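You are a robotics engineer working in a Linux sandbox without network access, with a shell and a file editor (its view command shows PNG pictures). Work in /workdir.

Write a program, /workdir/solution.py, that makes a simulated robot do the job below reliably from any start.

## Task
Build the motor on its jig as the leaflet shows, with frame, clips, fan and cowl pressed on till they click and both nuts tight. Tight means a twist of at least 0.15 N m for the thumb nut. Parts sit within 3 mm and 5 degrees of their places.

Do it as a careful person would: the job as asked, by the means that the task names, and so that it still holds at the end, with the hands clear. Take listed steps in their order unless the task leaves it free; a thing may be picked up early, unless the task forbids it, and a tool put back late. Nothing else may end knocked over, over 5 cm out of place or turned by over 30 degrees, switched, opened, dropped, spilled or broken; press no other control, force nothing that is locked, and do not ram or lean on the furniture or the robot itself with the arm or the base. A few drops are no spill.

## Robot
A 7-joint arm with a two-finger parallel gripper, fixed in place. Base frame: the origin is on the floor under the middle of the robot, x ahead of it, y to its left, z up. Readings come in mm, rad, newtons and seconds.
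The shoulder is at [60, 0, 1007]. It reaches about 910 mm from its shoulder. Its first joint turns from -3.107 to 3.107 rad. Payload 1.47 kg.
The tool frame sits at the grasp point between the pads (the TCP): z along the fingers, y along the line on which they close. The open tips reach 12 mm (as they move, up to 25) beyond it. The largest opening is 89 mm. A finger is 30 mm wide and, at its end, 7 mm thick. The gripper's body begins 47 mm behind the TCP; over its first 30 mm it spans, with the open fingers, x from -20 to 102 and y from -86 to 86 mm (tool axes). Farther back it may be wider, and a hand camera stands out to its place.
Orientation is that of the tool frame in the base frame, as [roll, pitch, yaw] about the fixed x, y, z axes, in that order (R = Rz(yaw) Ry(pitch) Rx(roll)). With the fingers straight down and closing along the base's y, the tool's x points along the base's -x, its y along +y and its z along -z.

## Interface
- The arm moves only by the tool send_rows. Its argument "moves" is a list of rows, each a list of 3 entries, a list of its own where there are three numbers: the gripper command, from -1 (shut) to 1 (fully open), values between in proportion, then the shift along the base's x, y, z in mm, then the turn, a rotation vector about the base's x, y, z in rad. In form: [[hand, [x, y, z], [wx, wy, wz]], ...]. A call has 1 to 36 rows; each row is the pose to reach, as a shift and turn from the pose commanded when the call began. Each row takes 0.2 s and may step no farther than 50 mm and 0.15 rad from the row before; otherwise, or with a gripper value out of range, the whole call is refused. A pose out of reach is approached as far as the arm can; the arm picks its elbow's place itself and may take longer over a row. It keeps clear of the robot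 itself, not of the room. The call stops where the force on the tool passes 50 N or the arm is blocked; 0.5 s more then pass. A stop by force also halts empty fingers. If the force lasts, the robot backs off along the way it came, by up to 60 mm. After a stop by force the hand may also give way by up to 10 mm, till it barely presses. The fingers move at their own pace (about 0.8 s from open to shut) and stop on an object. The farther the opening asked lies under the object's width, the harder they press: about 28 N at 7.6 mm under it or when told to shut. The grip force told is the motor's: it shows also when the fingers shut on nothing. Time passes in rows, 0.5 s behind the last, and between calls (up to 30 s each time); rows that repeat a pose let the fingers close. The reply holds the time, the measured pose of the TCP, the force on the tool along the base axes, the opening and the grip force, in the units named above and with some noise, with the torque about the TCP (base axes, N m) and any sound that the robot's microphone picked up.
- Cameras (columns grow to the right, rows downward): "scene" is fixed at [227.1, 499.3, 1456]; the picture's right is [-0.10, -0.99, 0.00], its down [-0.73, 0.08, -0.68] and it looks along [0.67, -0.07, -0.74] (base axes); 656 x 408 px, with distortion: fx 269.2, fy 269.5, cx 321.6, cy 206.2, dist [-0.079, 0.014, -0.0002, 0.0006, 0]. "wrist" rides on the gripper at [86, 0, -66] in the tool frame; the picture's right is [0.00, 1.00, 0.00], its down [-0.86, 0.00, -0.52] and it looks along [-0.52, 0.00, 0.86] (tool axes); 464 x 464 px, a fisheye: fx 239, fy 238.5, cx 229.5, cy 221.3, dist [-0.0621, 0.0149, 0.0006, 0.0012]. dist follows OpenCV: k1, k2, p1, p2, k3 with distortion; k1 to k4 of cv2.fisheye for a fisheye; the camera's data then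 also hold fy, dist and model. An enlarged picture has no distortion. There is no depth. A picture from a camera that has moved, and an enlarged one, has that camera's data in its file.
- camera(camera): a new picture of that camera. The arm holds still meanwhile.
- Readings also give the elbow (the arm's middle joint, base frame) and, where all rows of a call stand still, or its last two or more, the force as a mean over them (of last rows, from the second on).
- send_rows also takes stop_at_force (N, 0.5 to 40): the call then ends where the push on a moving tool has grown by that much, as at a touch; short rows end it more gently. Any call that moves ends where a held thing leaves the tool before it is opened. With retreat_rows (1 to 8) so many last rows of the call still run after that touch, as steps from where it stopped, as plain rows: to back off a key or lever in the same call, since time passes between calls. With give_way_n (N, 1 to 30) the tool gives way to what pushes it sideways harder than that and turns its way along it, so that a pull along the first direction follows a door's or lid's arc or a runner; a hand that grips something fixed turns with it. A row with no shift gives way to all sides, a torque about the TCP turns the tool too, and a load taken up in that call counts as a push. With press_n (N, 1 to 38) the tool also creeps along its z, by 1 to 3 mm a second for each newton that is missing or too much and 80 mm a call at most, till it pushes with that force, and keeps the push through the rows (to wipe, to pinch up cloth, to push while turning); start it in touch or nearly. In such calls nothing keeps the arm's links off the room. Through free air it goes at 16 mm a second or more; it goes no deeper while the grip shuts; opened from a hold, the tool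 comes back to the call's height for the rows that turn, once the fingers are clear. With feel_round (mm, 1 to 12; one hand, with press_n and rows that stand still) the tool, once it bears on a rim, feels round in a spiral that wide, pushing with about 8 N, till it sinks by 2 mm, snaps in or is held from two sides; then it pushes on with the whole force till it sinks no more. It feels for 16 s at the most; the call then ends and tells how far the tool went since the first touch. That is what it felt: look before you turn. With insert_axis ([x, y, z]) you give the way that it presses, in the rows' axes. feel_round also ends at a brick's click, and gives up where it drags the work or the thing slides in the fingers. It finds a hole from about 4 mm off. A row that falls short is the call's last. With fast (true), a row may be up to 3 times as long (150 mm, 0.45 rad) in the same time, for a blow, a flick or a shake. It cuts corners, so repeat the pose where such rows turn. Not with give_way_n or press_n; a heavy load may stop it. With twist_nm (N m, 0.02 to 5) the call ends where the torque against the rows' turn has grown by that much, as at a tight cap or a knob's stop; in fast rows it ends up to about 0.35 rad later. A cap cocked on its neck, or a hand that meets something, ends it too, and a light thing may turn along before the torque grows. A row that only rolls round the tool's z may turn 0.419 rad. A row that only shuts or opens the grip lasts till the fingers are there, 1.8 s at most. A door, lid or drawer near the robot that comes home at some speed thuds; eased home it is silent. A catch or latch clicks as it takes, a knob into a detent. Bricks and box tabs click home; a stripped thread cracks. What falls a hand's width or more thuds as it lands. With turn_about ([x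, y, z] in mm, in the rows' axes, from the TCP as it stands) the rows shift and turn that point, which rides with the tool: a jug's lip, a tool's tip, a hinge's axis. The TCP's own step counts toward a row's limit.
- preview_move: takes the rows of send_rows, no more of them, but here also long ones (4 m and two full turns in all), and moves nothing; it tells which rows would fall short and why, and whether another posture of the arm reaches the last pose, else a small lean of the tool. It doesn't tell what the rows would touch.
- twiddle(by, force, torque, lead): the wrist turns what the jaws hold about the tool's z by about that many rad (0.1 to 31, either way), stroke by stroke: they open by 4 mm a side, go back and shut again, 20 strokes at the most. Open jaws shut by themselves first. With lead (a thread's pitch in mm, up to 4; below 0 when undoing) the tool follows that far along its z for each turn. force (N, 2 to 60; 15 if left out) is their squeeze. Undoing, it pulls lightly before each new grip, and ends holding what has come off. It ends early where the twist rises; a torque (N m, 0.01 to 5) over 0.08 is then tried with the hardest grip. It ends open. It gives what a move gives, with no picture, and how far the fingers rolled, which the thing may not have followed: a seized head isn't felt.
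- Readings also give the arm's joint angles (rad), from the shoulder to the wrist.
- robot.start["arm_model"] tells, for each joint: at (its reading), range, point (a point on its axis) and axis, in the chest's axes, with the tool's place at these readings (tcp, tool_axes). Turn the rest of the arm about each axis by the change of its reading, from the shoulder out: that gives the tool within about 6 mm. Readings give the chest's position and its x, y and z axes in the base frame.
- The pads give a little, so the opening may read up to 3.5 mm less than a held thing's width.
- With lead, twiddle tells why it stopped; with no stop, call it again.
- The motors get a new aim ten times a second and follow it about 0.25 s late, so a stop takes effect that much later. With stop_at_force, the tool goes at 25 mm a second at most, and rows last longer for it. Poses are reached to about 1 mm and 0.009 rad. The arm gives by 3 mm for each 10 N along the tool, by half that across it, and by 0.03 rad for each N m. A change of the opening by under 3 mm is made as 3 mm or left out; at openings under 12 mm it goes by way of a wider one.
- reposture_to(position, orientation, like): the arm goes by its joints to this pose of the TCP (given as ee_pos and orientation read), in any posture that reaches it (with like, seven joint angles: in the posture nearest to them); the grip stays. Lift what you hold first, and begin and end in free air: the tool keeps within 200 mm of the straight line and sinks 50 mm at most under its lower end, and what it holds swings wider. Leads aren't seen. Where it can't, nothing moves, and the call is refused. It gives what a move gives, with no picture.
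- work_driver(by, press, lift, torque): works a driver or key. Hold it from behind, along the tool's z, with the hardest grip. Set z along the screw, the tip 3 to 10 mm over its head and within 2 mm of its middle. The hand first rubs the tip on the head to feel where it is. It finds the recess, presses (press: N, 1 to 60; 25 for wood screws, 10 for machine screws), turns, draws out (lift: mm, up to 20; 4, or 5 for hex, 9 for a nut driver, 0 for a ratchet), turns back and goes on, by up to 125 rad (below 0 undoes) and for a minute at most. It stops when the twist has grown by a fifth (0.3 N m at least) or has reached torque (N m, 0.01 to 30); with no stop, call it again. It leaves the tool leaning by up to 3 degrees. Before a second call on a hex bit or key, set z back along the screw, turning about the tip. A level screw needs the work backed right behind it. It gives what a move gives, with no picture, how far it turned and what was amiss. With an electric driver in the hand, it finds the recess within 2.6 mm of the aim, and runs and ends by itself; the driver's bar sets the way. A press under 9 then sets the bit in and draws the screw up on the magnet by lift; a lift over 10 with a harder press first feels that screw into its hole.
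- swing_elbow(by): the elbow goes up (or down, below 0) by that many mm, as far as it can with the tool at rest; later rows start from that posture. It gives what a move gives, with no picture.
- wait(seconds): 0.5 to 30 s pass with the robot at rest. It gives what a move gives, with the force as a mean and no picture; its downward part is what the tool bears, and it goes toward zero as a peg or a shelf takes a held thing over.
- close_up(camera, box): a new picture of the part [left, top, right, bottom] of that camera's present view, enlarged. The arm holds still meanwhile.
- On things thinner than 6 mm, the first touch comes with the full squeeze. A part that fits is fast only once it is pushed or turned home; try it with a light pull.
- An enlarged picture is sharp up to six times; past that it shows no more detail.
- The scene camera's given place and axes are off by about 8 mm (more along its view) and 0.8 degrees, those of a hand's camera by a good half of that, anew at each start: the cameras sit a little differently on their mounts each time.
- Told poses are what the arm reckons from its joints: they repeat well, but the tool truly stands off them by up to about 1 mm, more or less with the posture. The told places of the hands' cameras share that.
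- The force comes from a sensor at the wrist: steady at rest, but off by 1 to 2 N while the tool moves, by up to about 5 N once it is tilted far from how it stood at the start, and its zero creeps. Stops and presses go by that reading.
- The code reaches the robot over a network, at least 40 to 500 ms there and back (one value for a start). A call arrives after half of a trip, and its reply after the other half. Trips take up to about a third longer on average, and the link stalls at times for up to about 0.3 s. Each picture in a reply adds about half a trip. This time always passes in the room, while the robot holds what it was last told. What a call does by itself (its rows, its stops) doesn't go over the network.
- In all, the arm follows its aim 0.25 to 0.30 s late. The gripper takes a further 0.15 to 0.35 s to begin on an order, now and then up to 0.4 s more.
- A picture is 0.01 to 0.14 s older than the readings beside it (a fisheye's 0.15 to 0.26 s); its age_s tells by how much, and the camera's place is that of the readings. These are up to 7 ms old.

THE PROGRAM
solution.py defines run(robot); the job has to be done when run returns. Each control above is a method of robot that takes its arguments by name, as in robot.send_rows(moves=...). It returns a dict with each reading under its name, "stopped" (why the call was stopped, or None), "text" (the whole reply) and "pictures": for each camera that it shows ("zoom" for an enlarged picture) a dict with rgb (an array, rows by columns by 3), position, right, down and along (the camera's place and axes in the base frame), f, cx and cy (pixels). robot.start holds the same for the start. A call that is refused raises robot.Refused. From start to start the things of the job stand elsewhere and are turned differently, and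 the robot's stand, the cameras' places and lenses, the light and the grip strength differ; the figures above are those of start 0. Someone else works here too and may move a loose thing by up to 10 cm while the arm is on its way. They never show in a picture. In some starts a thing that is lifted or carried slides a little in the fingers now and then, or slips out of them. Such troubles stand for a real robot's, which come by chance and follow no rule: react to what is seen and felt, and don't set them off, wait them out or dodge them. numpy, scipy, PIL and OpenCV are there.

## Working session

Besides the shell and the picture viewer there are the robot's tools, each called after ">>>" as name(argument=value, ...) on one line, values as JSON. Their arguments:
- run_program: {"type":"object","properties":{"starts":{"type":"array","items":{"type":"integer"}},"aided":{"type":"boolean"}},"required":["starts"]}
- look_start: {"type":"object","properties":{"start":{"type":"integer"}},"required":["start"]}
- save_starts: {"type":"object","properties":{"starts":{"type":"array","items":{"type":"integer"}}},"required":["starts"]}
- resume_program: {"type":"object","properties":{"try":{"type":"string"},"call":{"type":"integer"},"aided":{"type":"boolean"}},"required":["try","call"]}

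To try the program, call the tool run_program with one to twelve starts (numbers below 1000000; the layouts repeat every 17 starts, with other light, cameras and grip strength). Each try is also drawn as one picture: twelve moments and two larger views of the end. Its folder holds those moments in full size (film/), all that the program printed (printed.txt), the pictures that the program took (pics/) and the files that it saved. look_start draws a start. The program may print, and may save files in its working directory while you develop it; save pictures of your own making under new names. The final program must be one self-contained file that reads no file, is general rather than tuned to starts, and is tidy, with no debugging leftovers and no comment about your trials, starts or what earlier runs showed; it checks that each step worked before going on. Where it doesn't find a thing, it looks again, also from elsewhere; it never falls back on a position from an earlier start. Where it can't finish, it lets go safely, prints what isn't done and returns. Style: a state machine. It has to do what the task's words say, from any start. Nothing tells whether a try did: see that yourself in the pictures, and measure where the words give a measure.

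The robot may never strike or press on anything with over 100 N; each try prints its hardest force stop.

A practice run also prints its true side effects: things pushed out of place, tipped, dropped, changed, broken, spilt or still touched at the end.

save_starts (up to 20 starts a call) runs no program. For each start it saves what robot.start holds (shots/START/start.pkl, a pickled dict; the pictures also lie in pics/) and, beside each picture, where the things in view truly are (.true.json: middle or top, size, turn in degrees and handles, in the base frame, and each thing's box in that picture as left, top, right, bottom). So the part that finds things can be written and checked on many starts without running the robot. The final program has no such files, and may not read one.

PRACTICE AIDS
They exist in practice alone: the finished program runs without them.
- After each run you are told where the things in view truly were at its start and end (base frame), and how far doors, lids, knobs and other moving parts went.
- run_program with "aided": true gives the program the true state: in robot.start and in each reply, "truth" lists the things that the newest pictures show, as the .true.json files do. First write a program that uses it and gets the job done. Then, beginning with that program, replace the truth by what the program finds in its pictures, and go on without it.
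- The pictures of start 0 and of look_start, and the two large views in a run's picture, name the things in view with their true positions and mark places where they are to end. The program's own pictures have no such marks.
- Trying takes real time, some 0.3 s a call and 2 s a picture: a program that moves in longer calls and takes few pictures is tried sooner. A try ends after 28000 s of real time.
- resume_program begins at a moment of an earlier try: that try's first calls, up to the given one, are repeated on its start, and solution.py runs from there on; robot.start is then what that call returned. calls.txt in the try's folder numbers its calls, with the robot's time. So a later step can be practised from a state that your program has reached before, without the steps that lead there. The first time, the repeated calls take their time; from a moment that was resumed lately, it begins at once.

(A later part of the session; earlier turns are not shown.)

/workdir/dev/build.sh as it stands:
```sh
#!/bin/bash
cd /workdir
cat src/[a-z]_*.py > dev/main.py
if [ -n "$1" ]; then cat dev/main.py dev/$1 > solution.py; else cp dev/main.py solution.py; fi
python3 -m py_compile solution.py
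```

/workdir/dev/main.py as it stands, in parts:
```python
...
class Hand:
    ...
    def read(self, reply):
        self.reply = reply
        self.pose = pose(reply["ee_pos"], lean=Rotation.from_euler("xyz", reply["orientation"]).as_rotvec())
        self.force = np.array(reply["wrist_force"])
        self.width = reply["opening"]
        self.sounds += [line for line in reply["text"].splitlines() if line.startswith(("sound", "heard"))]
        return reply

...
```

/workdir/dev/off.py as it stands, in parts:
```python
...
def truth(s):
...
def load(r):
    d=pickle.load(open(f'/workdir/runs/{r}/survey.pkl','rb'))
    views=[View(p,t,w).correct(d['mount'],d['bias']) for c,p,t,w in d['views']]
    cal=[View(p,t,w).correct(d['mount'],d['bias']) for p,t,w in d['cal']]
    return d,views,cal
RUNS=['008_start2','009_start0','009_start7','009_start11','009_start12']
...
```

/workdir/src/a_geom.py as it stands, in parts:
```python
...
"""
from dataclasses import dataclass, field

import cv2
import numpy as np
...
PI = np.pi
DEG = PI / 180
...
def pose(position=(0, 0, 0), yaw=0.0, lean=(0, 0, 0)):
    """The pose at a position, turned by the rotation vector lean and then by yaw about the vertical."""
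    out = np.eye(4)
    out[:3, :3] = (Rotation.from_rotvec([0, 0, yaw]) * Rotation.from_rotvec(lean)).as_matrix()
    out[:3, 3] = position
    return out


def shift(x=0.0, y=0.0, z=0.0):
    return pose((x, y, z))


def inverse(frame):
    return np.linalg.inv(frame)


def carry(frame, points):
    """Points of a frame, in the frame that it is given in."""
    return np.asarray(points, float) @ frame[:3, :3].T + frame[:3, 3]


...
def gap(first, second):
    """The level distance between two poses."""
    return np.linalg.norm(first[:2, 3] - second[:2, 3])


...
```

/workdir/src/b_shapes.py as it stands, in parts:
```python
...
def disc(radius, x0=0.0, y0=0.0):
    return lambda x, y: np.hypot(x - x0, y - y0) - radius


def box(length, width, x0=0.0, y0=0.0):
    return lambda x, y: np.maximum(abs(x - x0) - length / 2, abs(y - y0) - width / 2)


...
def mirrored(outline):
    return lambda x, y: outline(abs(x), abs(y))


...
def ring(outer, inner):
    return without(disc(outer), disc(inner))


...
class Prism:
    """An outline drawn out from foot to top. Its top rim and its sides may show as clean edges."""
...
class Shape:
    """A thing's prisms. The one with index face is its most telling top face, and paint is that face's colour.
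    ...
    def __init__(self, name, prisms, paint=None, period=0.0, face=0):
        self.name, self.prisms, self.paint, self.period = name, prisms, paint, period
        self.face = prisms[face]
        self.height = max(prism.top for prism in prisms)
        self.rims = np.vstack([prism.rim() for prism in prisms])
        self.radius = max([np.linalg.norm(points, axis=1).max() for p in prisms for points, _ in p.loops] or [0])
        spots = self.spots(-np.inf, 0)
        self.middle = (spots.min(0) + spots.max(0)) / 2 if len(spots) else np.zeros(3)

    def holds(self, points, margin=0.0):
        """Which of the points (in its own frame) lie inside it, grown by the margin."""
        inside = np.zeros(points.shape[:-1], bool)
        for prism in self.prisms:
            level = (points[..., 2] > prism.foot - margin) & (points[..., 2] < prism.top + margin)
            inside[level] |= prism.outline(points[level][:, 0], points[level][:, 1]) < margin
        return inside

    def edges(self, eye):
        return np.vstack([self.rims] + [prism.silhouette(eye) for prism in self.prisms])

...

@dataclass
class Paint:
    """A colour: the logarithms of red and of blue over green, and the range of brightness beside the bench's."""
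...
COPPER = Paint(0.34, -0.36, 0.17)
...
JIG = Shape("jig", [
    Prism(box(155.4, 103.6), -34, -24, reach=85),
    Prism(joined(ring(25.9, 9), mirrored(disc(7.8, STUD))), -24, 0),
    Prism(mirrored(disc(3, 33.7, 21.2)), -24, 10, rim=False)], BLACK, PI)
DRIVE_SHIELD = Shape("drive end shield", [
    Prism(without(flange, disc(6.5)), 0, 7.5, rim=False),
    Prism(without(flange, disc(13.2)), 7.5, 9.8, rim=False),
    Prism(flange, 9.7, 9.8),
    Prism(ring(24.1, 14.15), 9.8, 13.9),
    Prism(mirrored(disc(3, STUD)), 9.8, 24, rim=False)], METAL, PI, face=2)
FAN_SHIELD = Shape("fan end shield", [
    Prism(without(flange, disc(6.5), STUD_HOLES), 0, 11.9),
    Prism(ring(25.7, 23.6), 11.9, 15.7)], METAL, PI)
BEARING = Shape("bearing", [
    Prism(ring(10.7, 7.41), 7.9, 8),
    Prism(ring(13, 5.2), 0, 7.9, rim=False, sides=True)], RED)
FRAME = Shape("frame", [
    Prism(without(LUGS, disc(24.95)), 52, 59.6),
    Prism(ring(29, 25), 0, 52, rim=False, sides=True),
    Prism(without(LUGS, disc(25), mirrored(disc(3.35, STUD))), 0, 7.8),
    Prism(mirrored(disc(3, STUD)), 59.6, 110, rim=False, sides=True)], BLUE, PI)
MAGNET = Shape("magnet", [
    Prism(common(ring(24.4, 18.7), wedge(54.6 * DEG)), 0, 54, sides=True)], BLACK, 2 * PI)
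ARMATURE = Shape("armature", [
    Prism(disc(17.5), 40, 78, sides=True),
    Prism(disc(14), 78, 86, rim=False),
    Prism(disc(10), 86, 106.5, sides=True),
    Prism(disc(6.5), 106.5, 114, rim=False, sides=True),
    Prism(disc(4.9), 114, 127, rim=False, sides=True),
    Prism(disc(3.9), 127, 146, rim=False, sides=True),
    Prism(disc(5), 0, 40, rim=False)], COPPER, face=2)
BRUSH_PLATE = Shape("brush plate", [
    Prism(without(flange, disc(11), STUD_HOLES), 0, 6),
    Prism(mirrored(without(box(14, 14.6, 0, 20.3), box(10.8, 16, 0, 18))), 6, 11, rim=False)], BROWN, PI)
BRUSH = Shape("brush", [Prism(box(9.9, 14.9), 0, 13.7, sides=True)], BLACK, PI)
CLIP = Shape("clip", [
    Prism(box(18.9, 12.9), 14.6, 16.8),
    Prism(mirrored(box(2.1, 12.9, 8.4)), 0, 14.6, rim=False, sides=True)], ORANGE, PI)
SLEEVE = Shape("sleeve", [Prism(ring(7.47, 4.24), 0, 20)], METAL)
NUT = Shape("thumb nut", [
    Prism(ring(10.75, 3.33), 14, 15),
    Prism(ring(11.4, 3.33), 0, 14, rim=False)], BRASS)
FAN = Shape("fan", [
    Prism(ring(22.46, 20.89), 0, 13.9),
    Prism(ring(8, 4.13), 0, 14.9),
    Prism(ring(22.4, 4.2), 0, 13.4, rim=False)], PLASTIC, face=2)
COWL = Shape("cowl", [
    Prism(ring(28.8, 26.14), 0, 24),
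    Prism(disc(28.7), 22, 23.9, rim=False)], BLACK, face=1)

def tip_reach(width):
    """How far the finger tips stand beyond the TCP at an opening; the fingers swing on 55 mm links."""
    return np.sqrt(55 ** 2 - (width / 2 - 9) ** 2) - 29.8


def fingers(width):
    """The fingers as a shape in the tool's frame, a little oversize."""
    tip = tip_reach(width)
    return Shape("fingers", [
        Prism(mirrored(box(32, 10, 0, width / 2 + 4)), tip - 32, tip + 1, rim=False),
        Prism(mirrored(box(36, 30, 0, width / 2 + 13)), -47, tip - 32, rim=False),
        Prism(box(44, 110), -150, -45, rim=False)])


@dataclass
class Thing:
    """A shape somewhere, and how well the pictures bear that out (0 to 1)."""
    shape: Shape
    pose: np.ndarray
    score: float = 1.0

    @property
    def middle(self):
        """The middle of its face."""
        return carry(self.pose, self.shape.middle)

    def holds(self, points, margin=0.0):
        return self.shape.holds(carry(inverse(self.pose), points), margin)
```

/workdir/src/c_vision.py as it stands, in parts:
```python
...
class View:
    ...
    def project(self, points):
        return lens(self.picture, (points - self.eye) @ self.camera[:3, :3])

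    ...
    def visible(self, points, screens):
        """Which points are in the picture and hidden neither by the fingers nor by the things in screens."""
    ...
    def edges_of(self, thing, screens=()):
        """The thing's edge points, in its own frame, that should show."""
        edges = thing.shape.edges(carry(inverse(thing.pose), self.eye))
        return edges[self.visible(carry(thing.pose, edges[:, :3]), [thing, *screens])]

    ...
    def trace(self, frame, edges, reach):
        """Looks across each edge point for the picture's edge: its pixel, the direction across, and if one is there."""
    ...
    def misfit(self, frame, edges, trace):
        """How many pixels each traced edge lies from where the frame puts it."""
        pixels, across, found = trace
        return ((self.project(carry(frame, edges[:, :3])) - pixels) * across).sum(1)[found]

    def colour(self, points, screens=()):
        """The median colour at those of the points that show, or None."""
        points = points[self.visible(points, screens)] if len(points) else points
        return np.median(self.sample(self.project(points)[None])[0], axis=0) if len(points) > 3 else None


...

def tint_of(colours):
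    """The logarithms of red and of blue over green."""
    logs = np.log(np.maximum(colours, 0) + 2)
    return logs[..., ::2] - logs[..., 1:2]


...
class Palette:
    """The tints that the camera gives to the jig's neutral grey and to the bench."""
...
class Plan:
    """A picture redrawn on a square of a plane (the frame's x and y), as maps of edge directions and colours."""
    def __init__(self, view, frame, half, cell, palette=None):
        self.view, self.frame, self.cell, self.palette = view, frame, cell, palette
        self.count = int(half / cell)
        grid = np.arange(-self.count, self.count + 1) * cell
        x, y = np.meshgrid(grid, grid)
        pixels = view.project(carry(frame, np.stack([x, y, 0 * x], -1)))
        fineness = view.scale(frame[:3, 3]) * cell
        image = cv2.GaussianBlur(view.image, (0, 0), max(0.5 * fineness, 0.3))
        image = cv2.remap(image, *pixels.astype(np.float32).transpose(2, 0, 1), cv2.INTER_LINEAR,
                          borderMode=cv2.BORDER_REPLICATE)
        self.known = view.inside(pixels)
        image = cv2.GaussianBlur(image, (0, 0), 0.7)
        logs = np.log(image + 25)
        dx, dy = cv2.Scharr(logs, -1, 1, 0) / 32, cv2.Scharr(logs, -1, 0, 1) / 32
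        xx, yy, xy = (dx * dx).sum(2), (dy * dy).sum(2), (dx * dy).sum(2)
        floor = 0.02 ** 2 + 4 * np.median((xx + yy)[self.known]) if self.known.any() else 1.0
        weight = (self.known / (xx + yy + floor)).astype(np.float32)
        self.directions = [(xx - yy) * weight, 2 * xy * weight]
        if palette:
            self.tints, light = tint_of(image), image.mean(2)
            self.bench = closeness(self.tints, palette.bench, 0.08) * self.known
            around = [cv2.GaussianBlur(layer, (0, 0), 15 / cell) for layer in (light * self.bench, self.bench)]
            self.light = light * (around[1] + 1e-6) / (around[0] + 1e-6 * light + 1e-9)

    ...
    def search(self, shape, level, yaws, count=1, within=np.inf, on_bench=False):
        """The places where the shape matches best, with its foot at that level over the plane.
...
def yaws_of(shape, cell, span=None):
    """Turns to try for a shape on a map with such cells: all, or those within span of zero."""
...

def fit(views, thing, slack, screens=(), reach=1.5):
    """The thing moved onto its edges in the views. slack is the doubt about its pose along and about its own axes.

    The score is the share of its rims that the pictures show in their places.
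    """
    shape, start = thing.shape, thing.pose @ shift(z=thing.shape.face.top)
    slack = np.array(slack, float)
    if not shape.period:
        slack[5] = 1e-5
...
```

View /workdir/pics/s2.png

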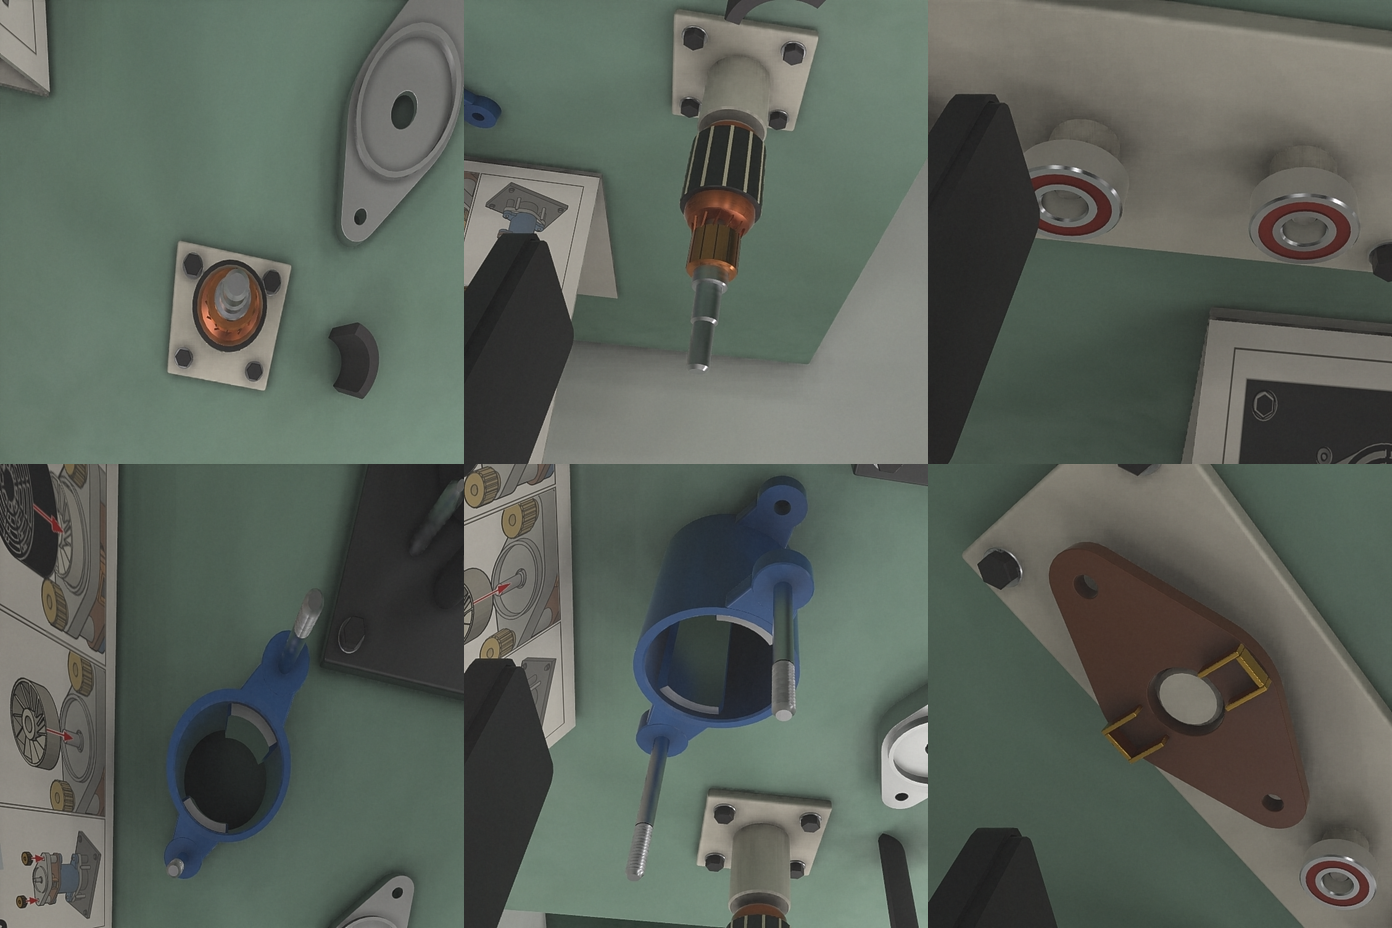

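```bash
cd /workdir; python3 - <<'E'
p='src/a_geom.py'; s=open(p).read()
s=s.replace("from dataclasses import dataclass, field\n","from dataclasses import dataclass\nfrom itertools import product\n")
open(p,'w').write(s)

p='src/b_shapes.py'; s=open(p).read()
a=s.index('ARMATURE = Shape'); b=s.index('BRUSH_PLATE = ')
s=s[:a]+'''ARMATURE = Shape("armature", [
    Prism(disc(17.5), 40, 78, sides=True),
    Prism(ring(14.3, 7), 78, 80, rim=False),
    Prism(disc(13), 78, 87, rim=False),
    Prism(disc(10), 87, 106.5, sides=True),
    Prism(disc(6.5), 106.5, 114, rim=False, sides=True),
    Prism(disc(4.9), 114, 127, rim=False, sides=True),
    Prism(disc(3.9), 127, 146, rim=False, sides=True),
    Prism(disc(5), 0, 40, rim=False)], COPPER, face=1)
'''+s[b:]
s=s.replace('''    def edges(self, eye):
''','''    @cached_property
    def cloud(self):
        """Points all over the tops of its prisms."""
        x, y = (axis.ravel() for axis in np.meshgrid(*[np.arange(-81, 82, 3.0)] * 2))
        return np.vstack([np.c_[x, y, 0 * x + prism.top][prism.outline(x, y) < 1] for prism in self.prisms])

    def edges(self, eye):
''')
a=s.index('def fingers(width)'); b=s.index('@dataclass\nclass Thing')
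s=s[:a]+'''def fingers(width):
    """The fingers as a shape in the tool's frame, a little oversize."""
    tip, inner = tip_reach(width), width / 2
    return Shape("fingers", [
        Prism(mirrored(box(31, 9, 0, inner + 3.7)), tip - 12, tip + 0.5, rim=False),
        Prism(mirrored(box(32, 15, 0, inner + 6.7)), tip - 30, tip - 12, rim=False),
        Prism(mirrored(box(36, 31, 0, inner + 14.5)), tip - 48, tip - 30, rim=False),
        Prism(mirrored(box(42, 46, 0, inner + 22)), -47, tip - 48, rim=False),
        Prism(box(44, 172), -150, -45, rim=False)])


CAMERA_AND_WRIST = [Prism(box(104, 70, 52), -150, -45, rim=False), Prism(box(180, 110, 15), -300, -85, rim=False)]


def clearance(tool, width, points):
    """How near the hand comes to the points on its way down to a pose."""
    x, y, z = carry(inverse(tool), points).T
    return min(np.maximum(prism.outline(x, y), z - prism.top).min()
               for prism in fingers(width).prisms + CAMERA_AND_WRIST)


'''+s[b:]
s=s.replace('''    def holds(self, points, margin=0.0):
        return self.shape.holds(''','''    @property
    def cloud(self):
        return carry(self.pose, self.shape.cloud)

    def holds(self, points, margin=0.0):
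        return self.shape.holds(''')
s=s.replace('''        spots = self.spots(-np.inf, 0)
        self.middle = (spots.min(0) + spots.max(0)) / 2 if len(spots) else np.zeros(3)
''','')
s=s.replace('''    @cached_property
    def cloud(self):''','''    @cached_property
    def middle(self):
        spots = self.spots(-np.inf, 0)
        return (spots.min(0) + spots.max(0)) / 2

    @cached_property
    def cloud(self):''')
open(p,'w').write(s)
p='src/a_geom.py'; s=open(p).read()
s=s.replace("from itertools","from functools import cached_property\nfrom itertools")
open(p,'w').write(s)

p='src/c_vision.py'; s=open(p).read()
a=s.index("        image = cv2.GaussianBlur(image, (0, 0), 0.7)\n        logs"); b=s.index("        if palette:\n")
s=s[:a]+'''        self.directions = edge_directions(image, 0.7, self.known)
'''+s[b:]
s=s.replace("            self.tints, light = tint_of(image), image.mean(2)","            image = cv2.GaussianBlur(image, (0, 0), 0.7)\n            self.tints, light = tint_of(image), image.mean(2)")
s=s.replace('''def tint_of(colours):''','''def edge_directions(image, blur, known):
    """The cosine and sine of twice the direction across the picture's edges, fading to zero where there is none."""
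    logs = np.log(cv2.GaussianBlur(image, (0, 0), blur) + 25) * np.float32(max(blur, 1.0) / 32)
    dx, dy = cv2.Scharr(logs, -1, 1, 0), cv2.Scharr(logs, -1, 0, 1)
    xx, yy, xy = (dx * dx).sum(2), (dy * dy).sum(2), (dx * dy).sum(2)
    floor = 0.02 ** 2 + 4 * np.median((xx + yy)[known]) if known.any() else 1.0
    weight = (known / (xx + yy + floor)).astype(np.float32)
    return (xx - yy) * weight, 2 * xy * weight


def tint_of(colours):''')
a=s.index('def fit(')
s=s[:a]+'''def pivot_of(thing):
    return thing.pose @ shift(*thing.shape.middle)


def seek(view, thing, spans, screens=(), pivot=None, step=0.8):
    """The thing moved to where its edges match the view best, by at most spans along and about the pivot's axes."""
    pivot = pivot_of(thing) if pivot is None else pivot
    edges = view.edges_of(thing, screens)
    if len(edges) < 8:
        return Thing(thing.shape, thing.pose, 0.0)
    edges = edges[::len(edges) // 150 + 1]
    local = inverse(pivot) @ thing.pose
    points, along = carry(local, edges[:, :3]), edges[:, 3:] @ local[:3, :3].T
    scale = view.scale(pivot[:3, 3])
    step = max(step, 1 / scale)
    cosines, sines = edge_directions(view.image, max(0.7, 0.55 * step * scale), np.ones(view.image.shape[:2], bool))
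    levers = [1, 1, 1] + [np.linalg.norm(np.delete(points, axis, 1), axis=1).mean() for axis in range(3)]
    grids = [np.linspace(-span, span, 2 * int(np.ceil(span * lever / step)) + 1) for span, lever in zip(spans, levers)]
    shifts = np.array(list(product(*grids[:3])))
    best = -1.0, thing.pose
    for lean in product(*grids[3:]):
        turned = pivot @ pose(lean=lean)
        places = carry(turned, points)
        run = view.project(places + 0.1 * along @ turned[:3, :3].T) - view.project(places)
        double = 2 * np.arctan2(run[:, 1], run[:, 0]) + PI
        pixels = view.project(places + (shifts @ pivot[:3, :3].T)[:, None])
        column, row = np.clip(pixels + 0.5, 0, np.array(cosines.shape[::-1]) - 1).astype(int).transpose(2, 0, 1)
        match = (cosines[row, column] * np.cos(double) + sines[row, column] * np.sin(double)).mean(1)
        match *= 1 - 0.1 * np.linalg.norm(np.c_[shifts, np.tile(lean, (len(shifts), 1))] / np.add(spans, 1e-9), axis=1)
        if match.max() > best[0]:
            best = match.max(), pivot @ pose(shifts[match.argmax()], lean=lean) @ local
    return Thing(thing.shape, best[1], float(best[0]))


def fit(views, thing, slack, screens=(), pivot=None, reach=1.2):
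    """The thing moved onto its edges in the views. slack is the doubt about its pose along and about the pivot's axes.

    The score is the share of its edges that the pictures show in their places.
    """
    shape = thing.shape
    pivot = pivot_of(thing) if pivot is None else pivot
    local, slack = inverse(pivot) @ thing.pose, np.array(slack, float)

    def moved(change):
        return pivot @ pose(change[:3] * slack[:3], lean=change[3:] * slack[3:]) @ local

    change = np.zeros(6)
    widest = max(3.0, reach * views[0].scale(pivot[:3, 3]))
    for pixels in (widest, (widest + 3) / 2.5, 2.5, 2.0):
        now = Thing(shape, moved(change))
        edges = [view.edges_of(now, screens) for view in views]
        if min(map(len, edges)) < 8:
            return Thing(shape, now.pose, 0.0)
        traces = [view.trace(now.pose, points, pixels) for view, points in zip(views, edges)]

        def errors(guess):
            frame = moved(guess)
            misfits = np.concatenate([v.misfit(frame, e, t) for v, e, t in zip(views, edges, traces)])
            softened = np.sign(misfits) * np.sqrt(np.log1p((misfits / (pixels / 4)) ** 2))
            return np.r_[softened * 0.5, guess]

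        change = least_squares(errors, change, method="lm", max_nfev=70, x_scale=1.0, ftol=1e-4).x
    result = moved(change)
    support = []
    for view, points in zip(views, edges):
        tolerance = max(0.8, 0.2 * view.scale(pivot[:3, 3]))
        near = abs(view.misfit(result, points, view.trace(result, points, max(3.0, 2 * tolerance))))
        support.append((near < tolerance).sum() / len(points))
    return Thing(shape, result, float(np.mean(support)))


def resting(shape, rise=1.0):
    """The doubt about a thing that stands upright at a known height."""
    return 5, 5, rise, 0.003, 0.003, 0.2 if shape.period else 1e-5


def locate(view, thing, doubt, screens=(), turn=6 * DEG, rise=0.3):
    """An upright thing as the view shows it, within doubt of where it is thought to be."""
    near = seek(view, thing, (doubt, doubt, 0, 0, 0, turn if thing.shape.period else 0), screens)
    return fit([view], near, resting(thing.shape, rise), screens)


def candidates(view, centre, half, palette, shapes):
    """Places where the view may show each of the shapes, within half of a point on the bench."""
    plans = {cell: Plan(view, pose(centre), half, cell, palette) for cell in (1.0, 2.0)}
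    finds = []
    for shape in shapes:
        cell = 2.0 if shape.radius > 24 and shape.period else 1.0
        level = STORED.get(shape, 0.0)
        things = plans[cell].search(shape, level, yaws_of(shape, 1.3 * cell), count=4, on_bench=shape not in STORED)
        finds += [(thing, view) for thing in things if thing.score > 0.25]
    return finds


def sort_out(finds, wanted, known):
    """The best of the finds: no more of a shape than wanted lists, and none in the place of another thing."""
    def clashes(thing, view, others):
        return any(other.holds(thing.middle[None], 4.0)[0] or not view.visible(thing.middle[None], [other])[0]
                   or np.linalg.norm((other.middle - thing.middle)[:2]) < 12 for other in others)

    chosen, tried = [], []
    queue = [(thing.score, False, thing, view) for thing, view in finds]
    while queue:
        queue.sort(key=lambda entry: entry[0])
        merit, fitted, thing, view = queue.pop()
        if merit < 0.35:
            break
        if sum(t.shape is thing.shape for t in chosen) >= wanted.count(thing.shape):
            continue
        if clashes(thing, view, known + chosen):
            continue
        if fitted:
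            chosen.append(Thing(thing.shape, thing.pose, merit))
        else:
            thing = locate(view, thing, 1 + 0.08 * thing.shape.height, turn=4 * DEG)
            queue.append((merit * np.sqrt(thing.score), True, thing, view))
    return chosen


'''
s=s.replace("chosen, tried = [], []","chosen = []")
open(p,'w').write(s)
p='src/b_shapes.py'; s=open(p).read()
s=s.replace('''

def tip_reach(width):''','''
STORED = {BEARING: 18.0, BRUSH_PLATE: 18.0, ARMATURE: 8.0}      # how high their pegs and stand hold these over the bench


def tip_reach(width):''')
open(p,'w').write(s)
E
dev/build.sh t_survey.py
cat > dev/x3.py <<'E'
from off import *
WANT=[DRIVE_SHIELD,FAN_SHIELD,FRAME,ARMATURE,BRUSH_PLATE,FAN,COWL]+[BEARING,MAGNET,BRUSH,CLIP,SLEEVE,NUT]*2
for r in RUNS:
    d,views,cal=load(r); s=int(r.split('start')[1])
    J=Thing(JIG,d['J']); bench=J.pose[2,3]-34
    grey=np.median([tint_of(v.colour(carry(J.pose,np.array([[x,y,-24] for x in range(-60,61,10) for y in (-42,-36,36,42)])),[J])) for v in cal],0)
    b=np.median([tint_of(c) for c in [v.colour(carry(J.pose,JIG.spots(8,20))+[0,0,-10],[J]) for v in cal] if c is not None],0)
    pal=Palette(grey,b); T=truth(s); t0=time.time()
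    finds=[]
    for (c,*_),v in zip(d['views'],views):
        finds+=candidates(v,(c[0],c[1],bench),200,pal,set(WANT))
    t1=time.time()
    ch=sort_out(finds,WANT,[J])
    print(r,round(t1-t0),round(time.time()-t1),len(ch))
    o=[]
    for t in ch:
        e=min([gap(x.pose,t.pose) for x in T if x.shape is t.shape] or [-1])
        o.append(f'{t.shape.name[:7]} {t.score:.2f} e{e:.0f}')
    print('  ',' | '.join(o))
E
cd dev; python3 x3.py
```

```text
008_start2 16 1 19
   drive e 0.92 e1 | thumb n 0.92 e111 | fan end 0.90 e1 | sleeve 0.89 e1 | clip 0.89 e1 | sleeve 0.89 e1 | clip 0.89 e0 | thumb n 0.88 e1 | fan 0.85 e-1 | cowl 0.83 e-1 | magnet 0.82 e1 | bearing 0.79 e0 | magnet 0.79 e1 | brush 0.76 e1 | bearing 0.70 e1 | brush p 0.63 e1 | brush 0.63 e4 | frame 0.51 e1 | armatur 0.47 e2
009_start0 17 1 19
   fan 0.90 e-1 | sleeve 0.86 e0 | drive e 0.85 e0 | clip 0.83 e1 | thumb n 0.82 e133 | cowl 0.82 e-1 | magnet 0.80 e1 | brush 0.78 e0 | sleeve 0.77 e0 | fan end 0.76 e0 | thumb n 0.76 e0 | brush 0.73 e1 | clip 0.72 e1 | bearing 0.71 e0 | bearing 0.71 e1 | magnet 0.67 e1 | brush p 0.66 e1 | armatur 0.48 e2 | frame 0.48 e1
009_start7 17 1 19
   sleeve 0.96 e1 | drive e 0.96 e1 | fan 0.92 e-1 | sleeve 0.91 e1 | fan end 0.88 e1 | clip 0.87 e1 | brush 0.86 e1 | magnet 0.86 e1 | cowl 0.86 e-1 | brush 0.85 e0 | bearing 0.84 e1 | clip 0.83 e1 | thumb n 0.82 e116 | thumb n 0.78 e1 | bearing 0.74 e1 | brush p 0.71 e1 | magnet 0.70 e1 | armatur 0.55 e2 | frame 0.50 e1
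009_start11 17 1 19
   fan 0.90 e-1 | drive e 0.87 e1 | clip 0.82 e1 | fan end 0.82 e1 | thumb n 0.82 e106 | sleeve 0.81 e1 | sleeve 0.81 e1 | cowl 0.78 e-1 | clip 0.77 e1 | thumb n 0.74 e1 | brush 0.72 e1 | magnet 0.71 e1 | brush 0.71 e1 | magnet 0.68 e1 | bearing 0.65 e1 | bearing 0.64 e1 | brush p 0.62 e1 | frame 0.58 e1 | armatur 0.48 e2
009_start12 17 1 19
   drive e 0.93 e1 | clip 0.93 e1 | fan end 0.91 e1 | sleeve 0.88 e0 | thumb n 0.87 e1 | sleeve 0.87 e1 | fan 0.86 e-1 | cowl 0.86 e-1 | thumb n 0.85 e135 | clip 0.79 e0 | brush 0.79 e0 | brush 0.77 e0 | magnet 0.77 e1 | bearing 0.71 e0 | brush p 0.70 e1 | bearing 0.70 e0 | magnet 0.67 e2 | armatur 0.56 e2 | frame 0.53 e1
```

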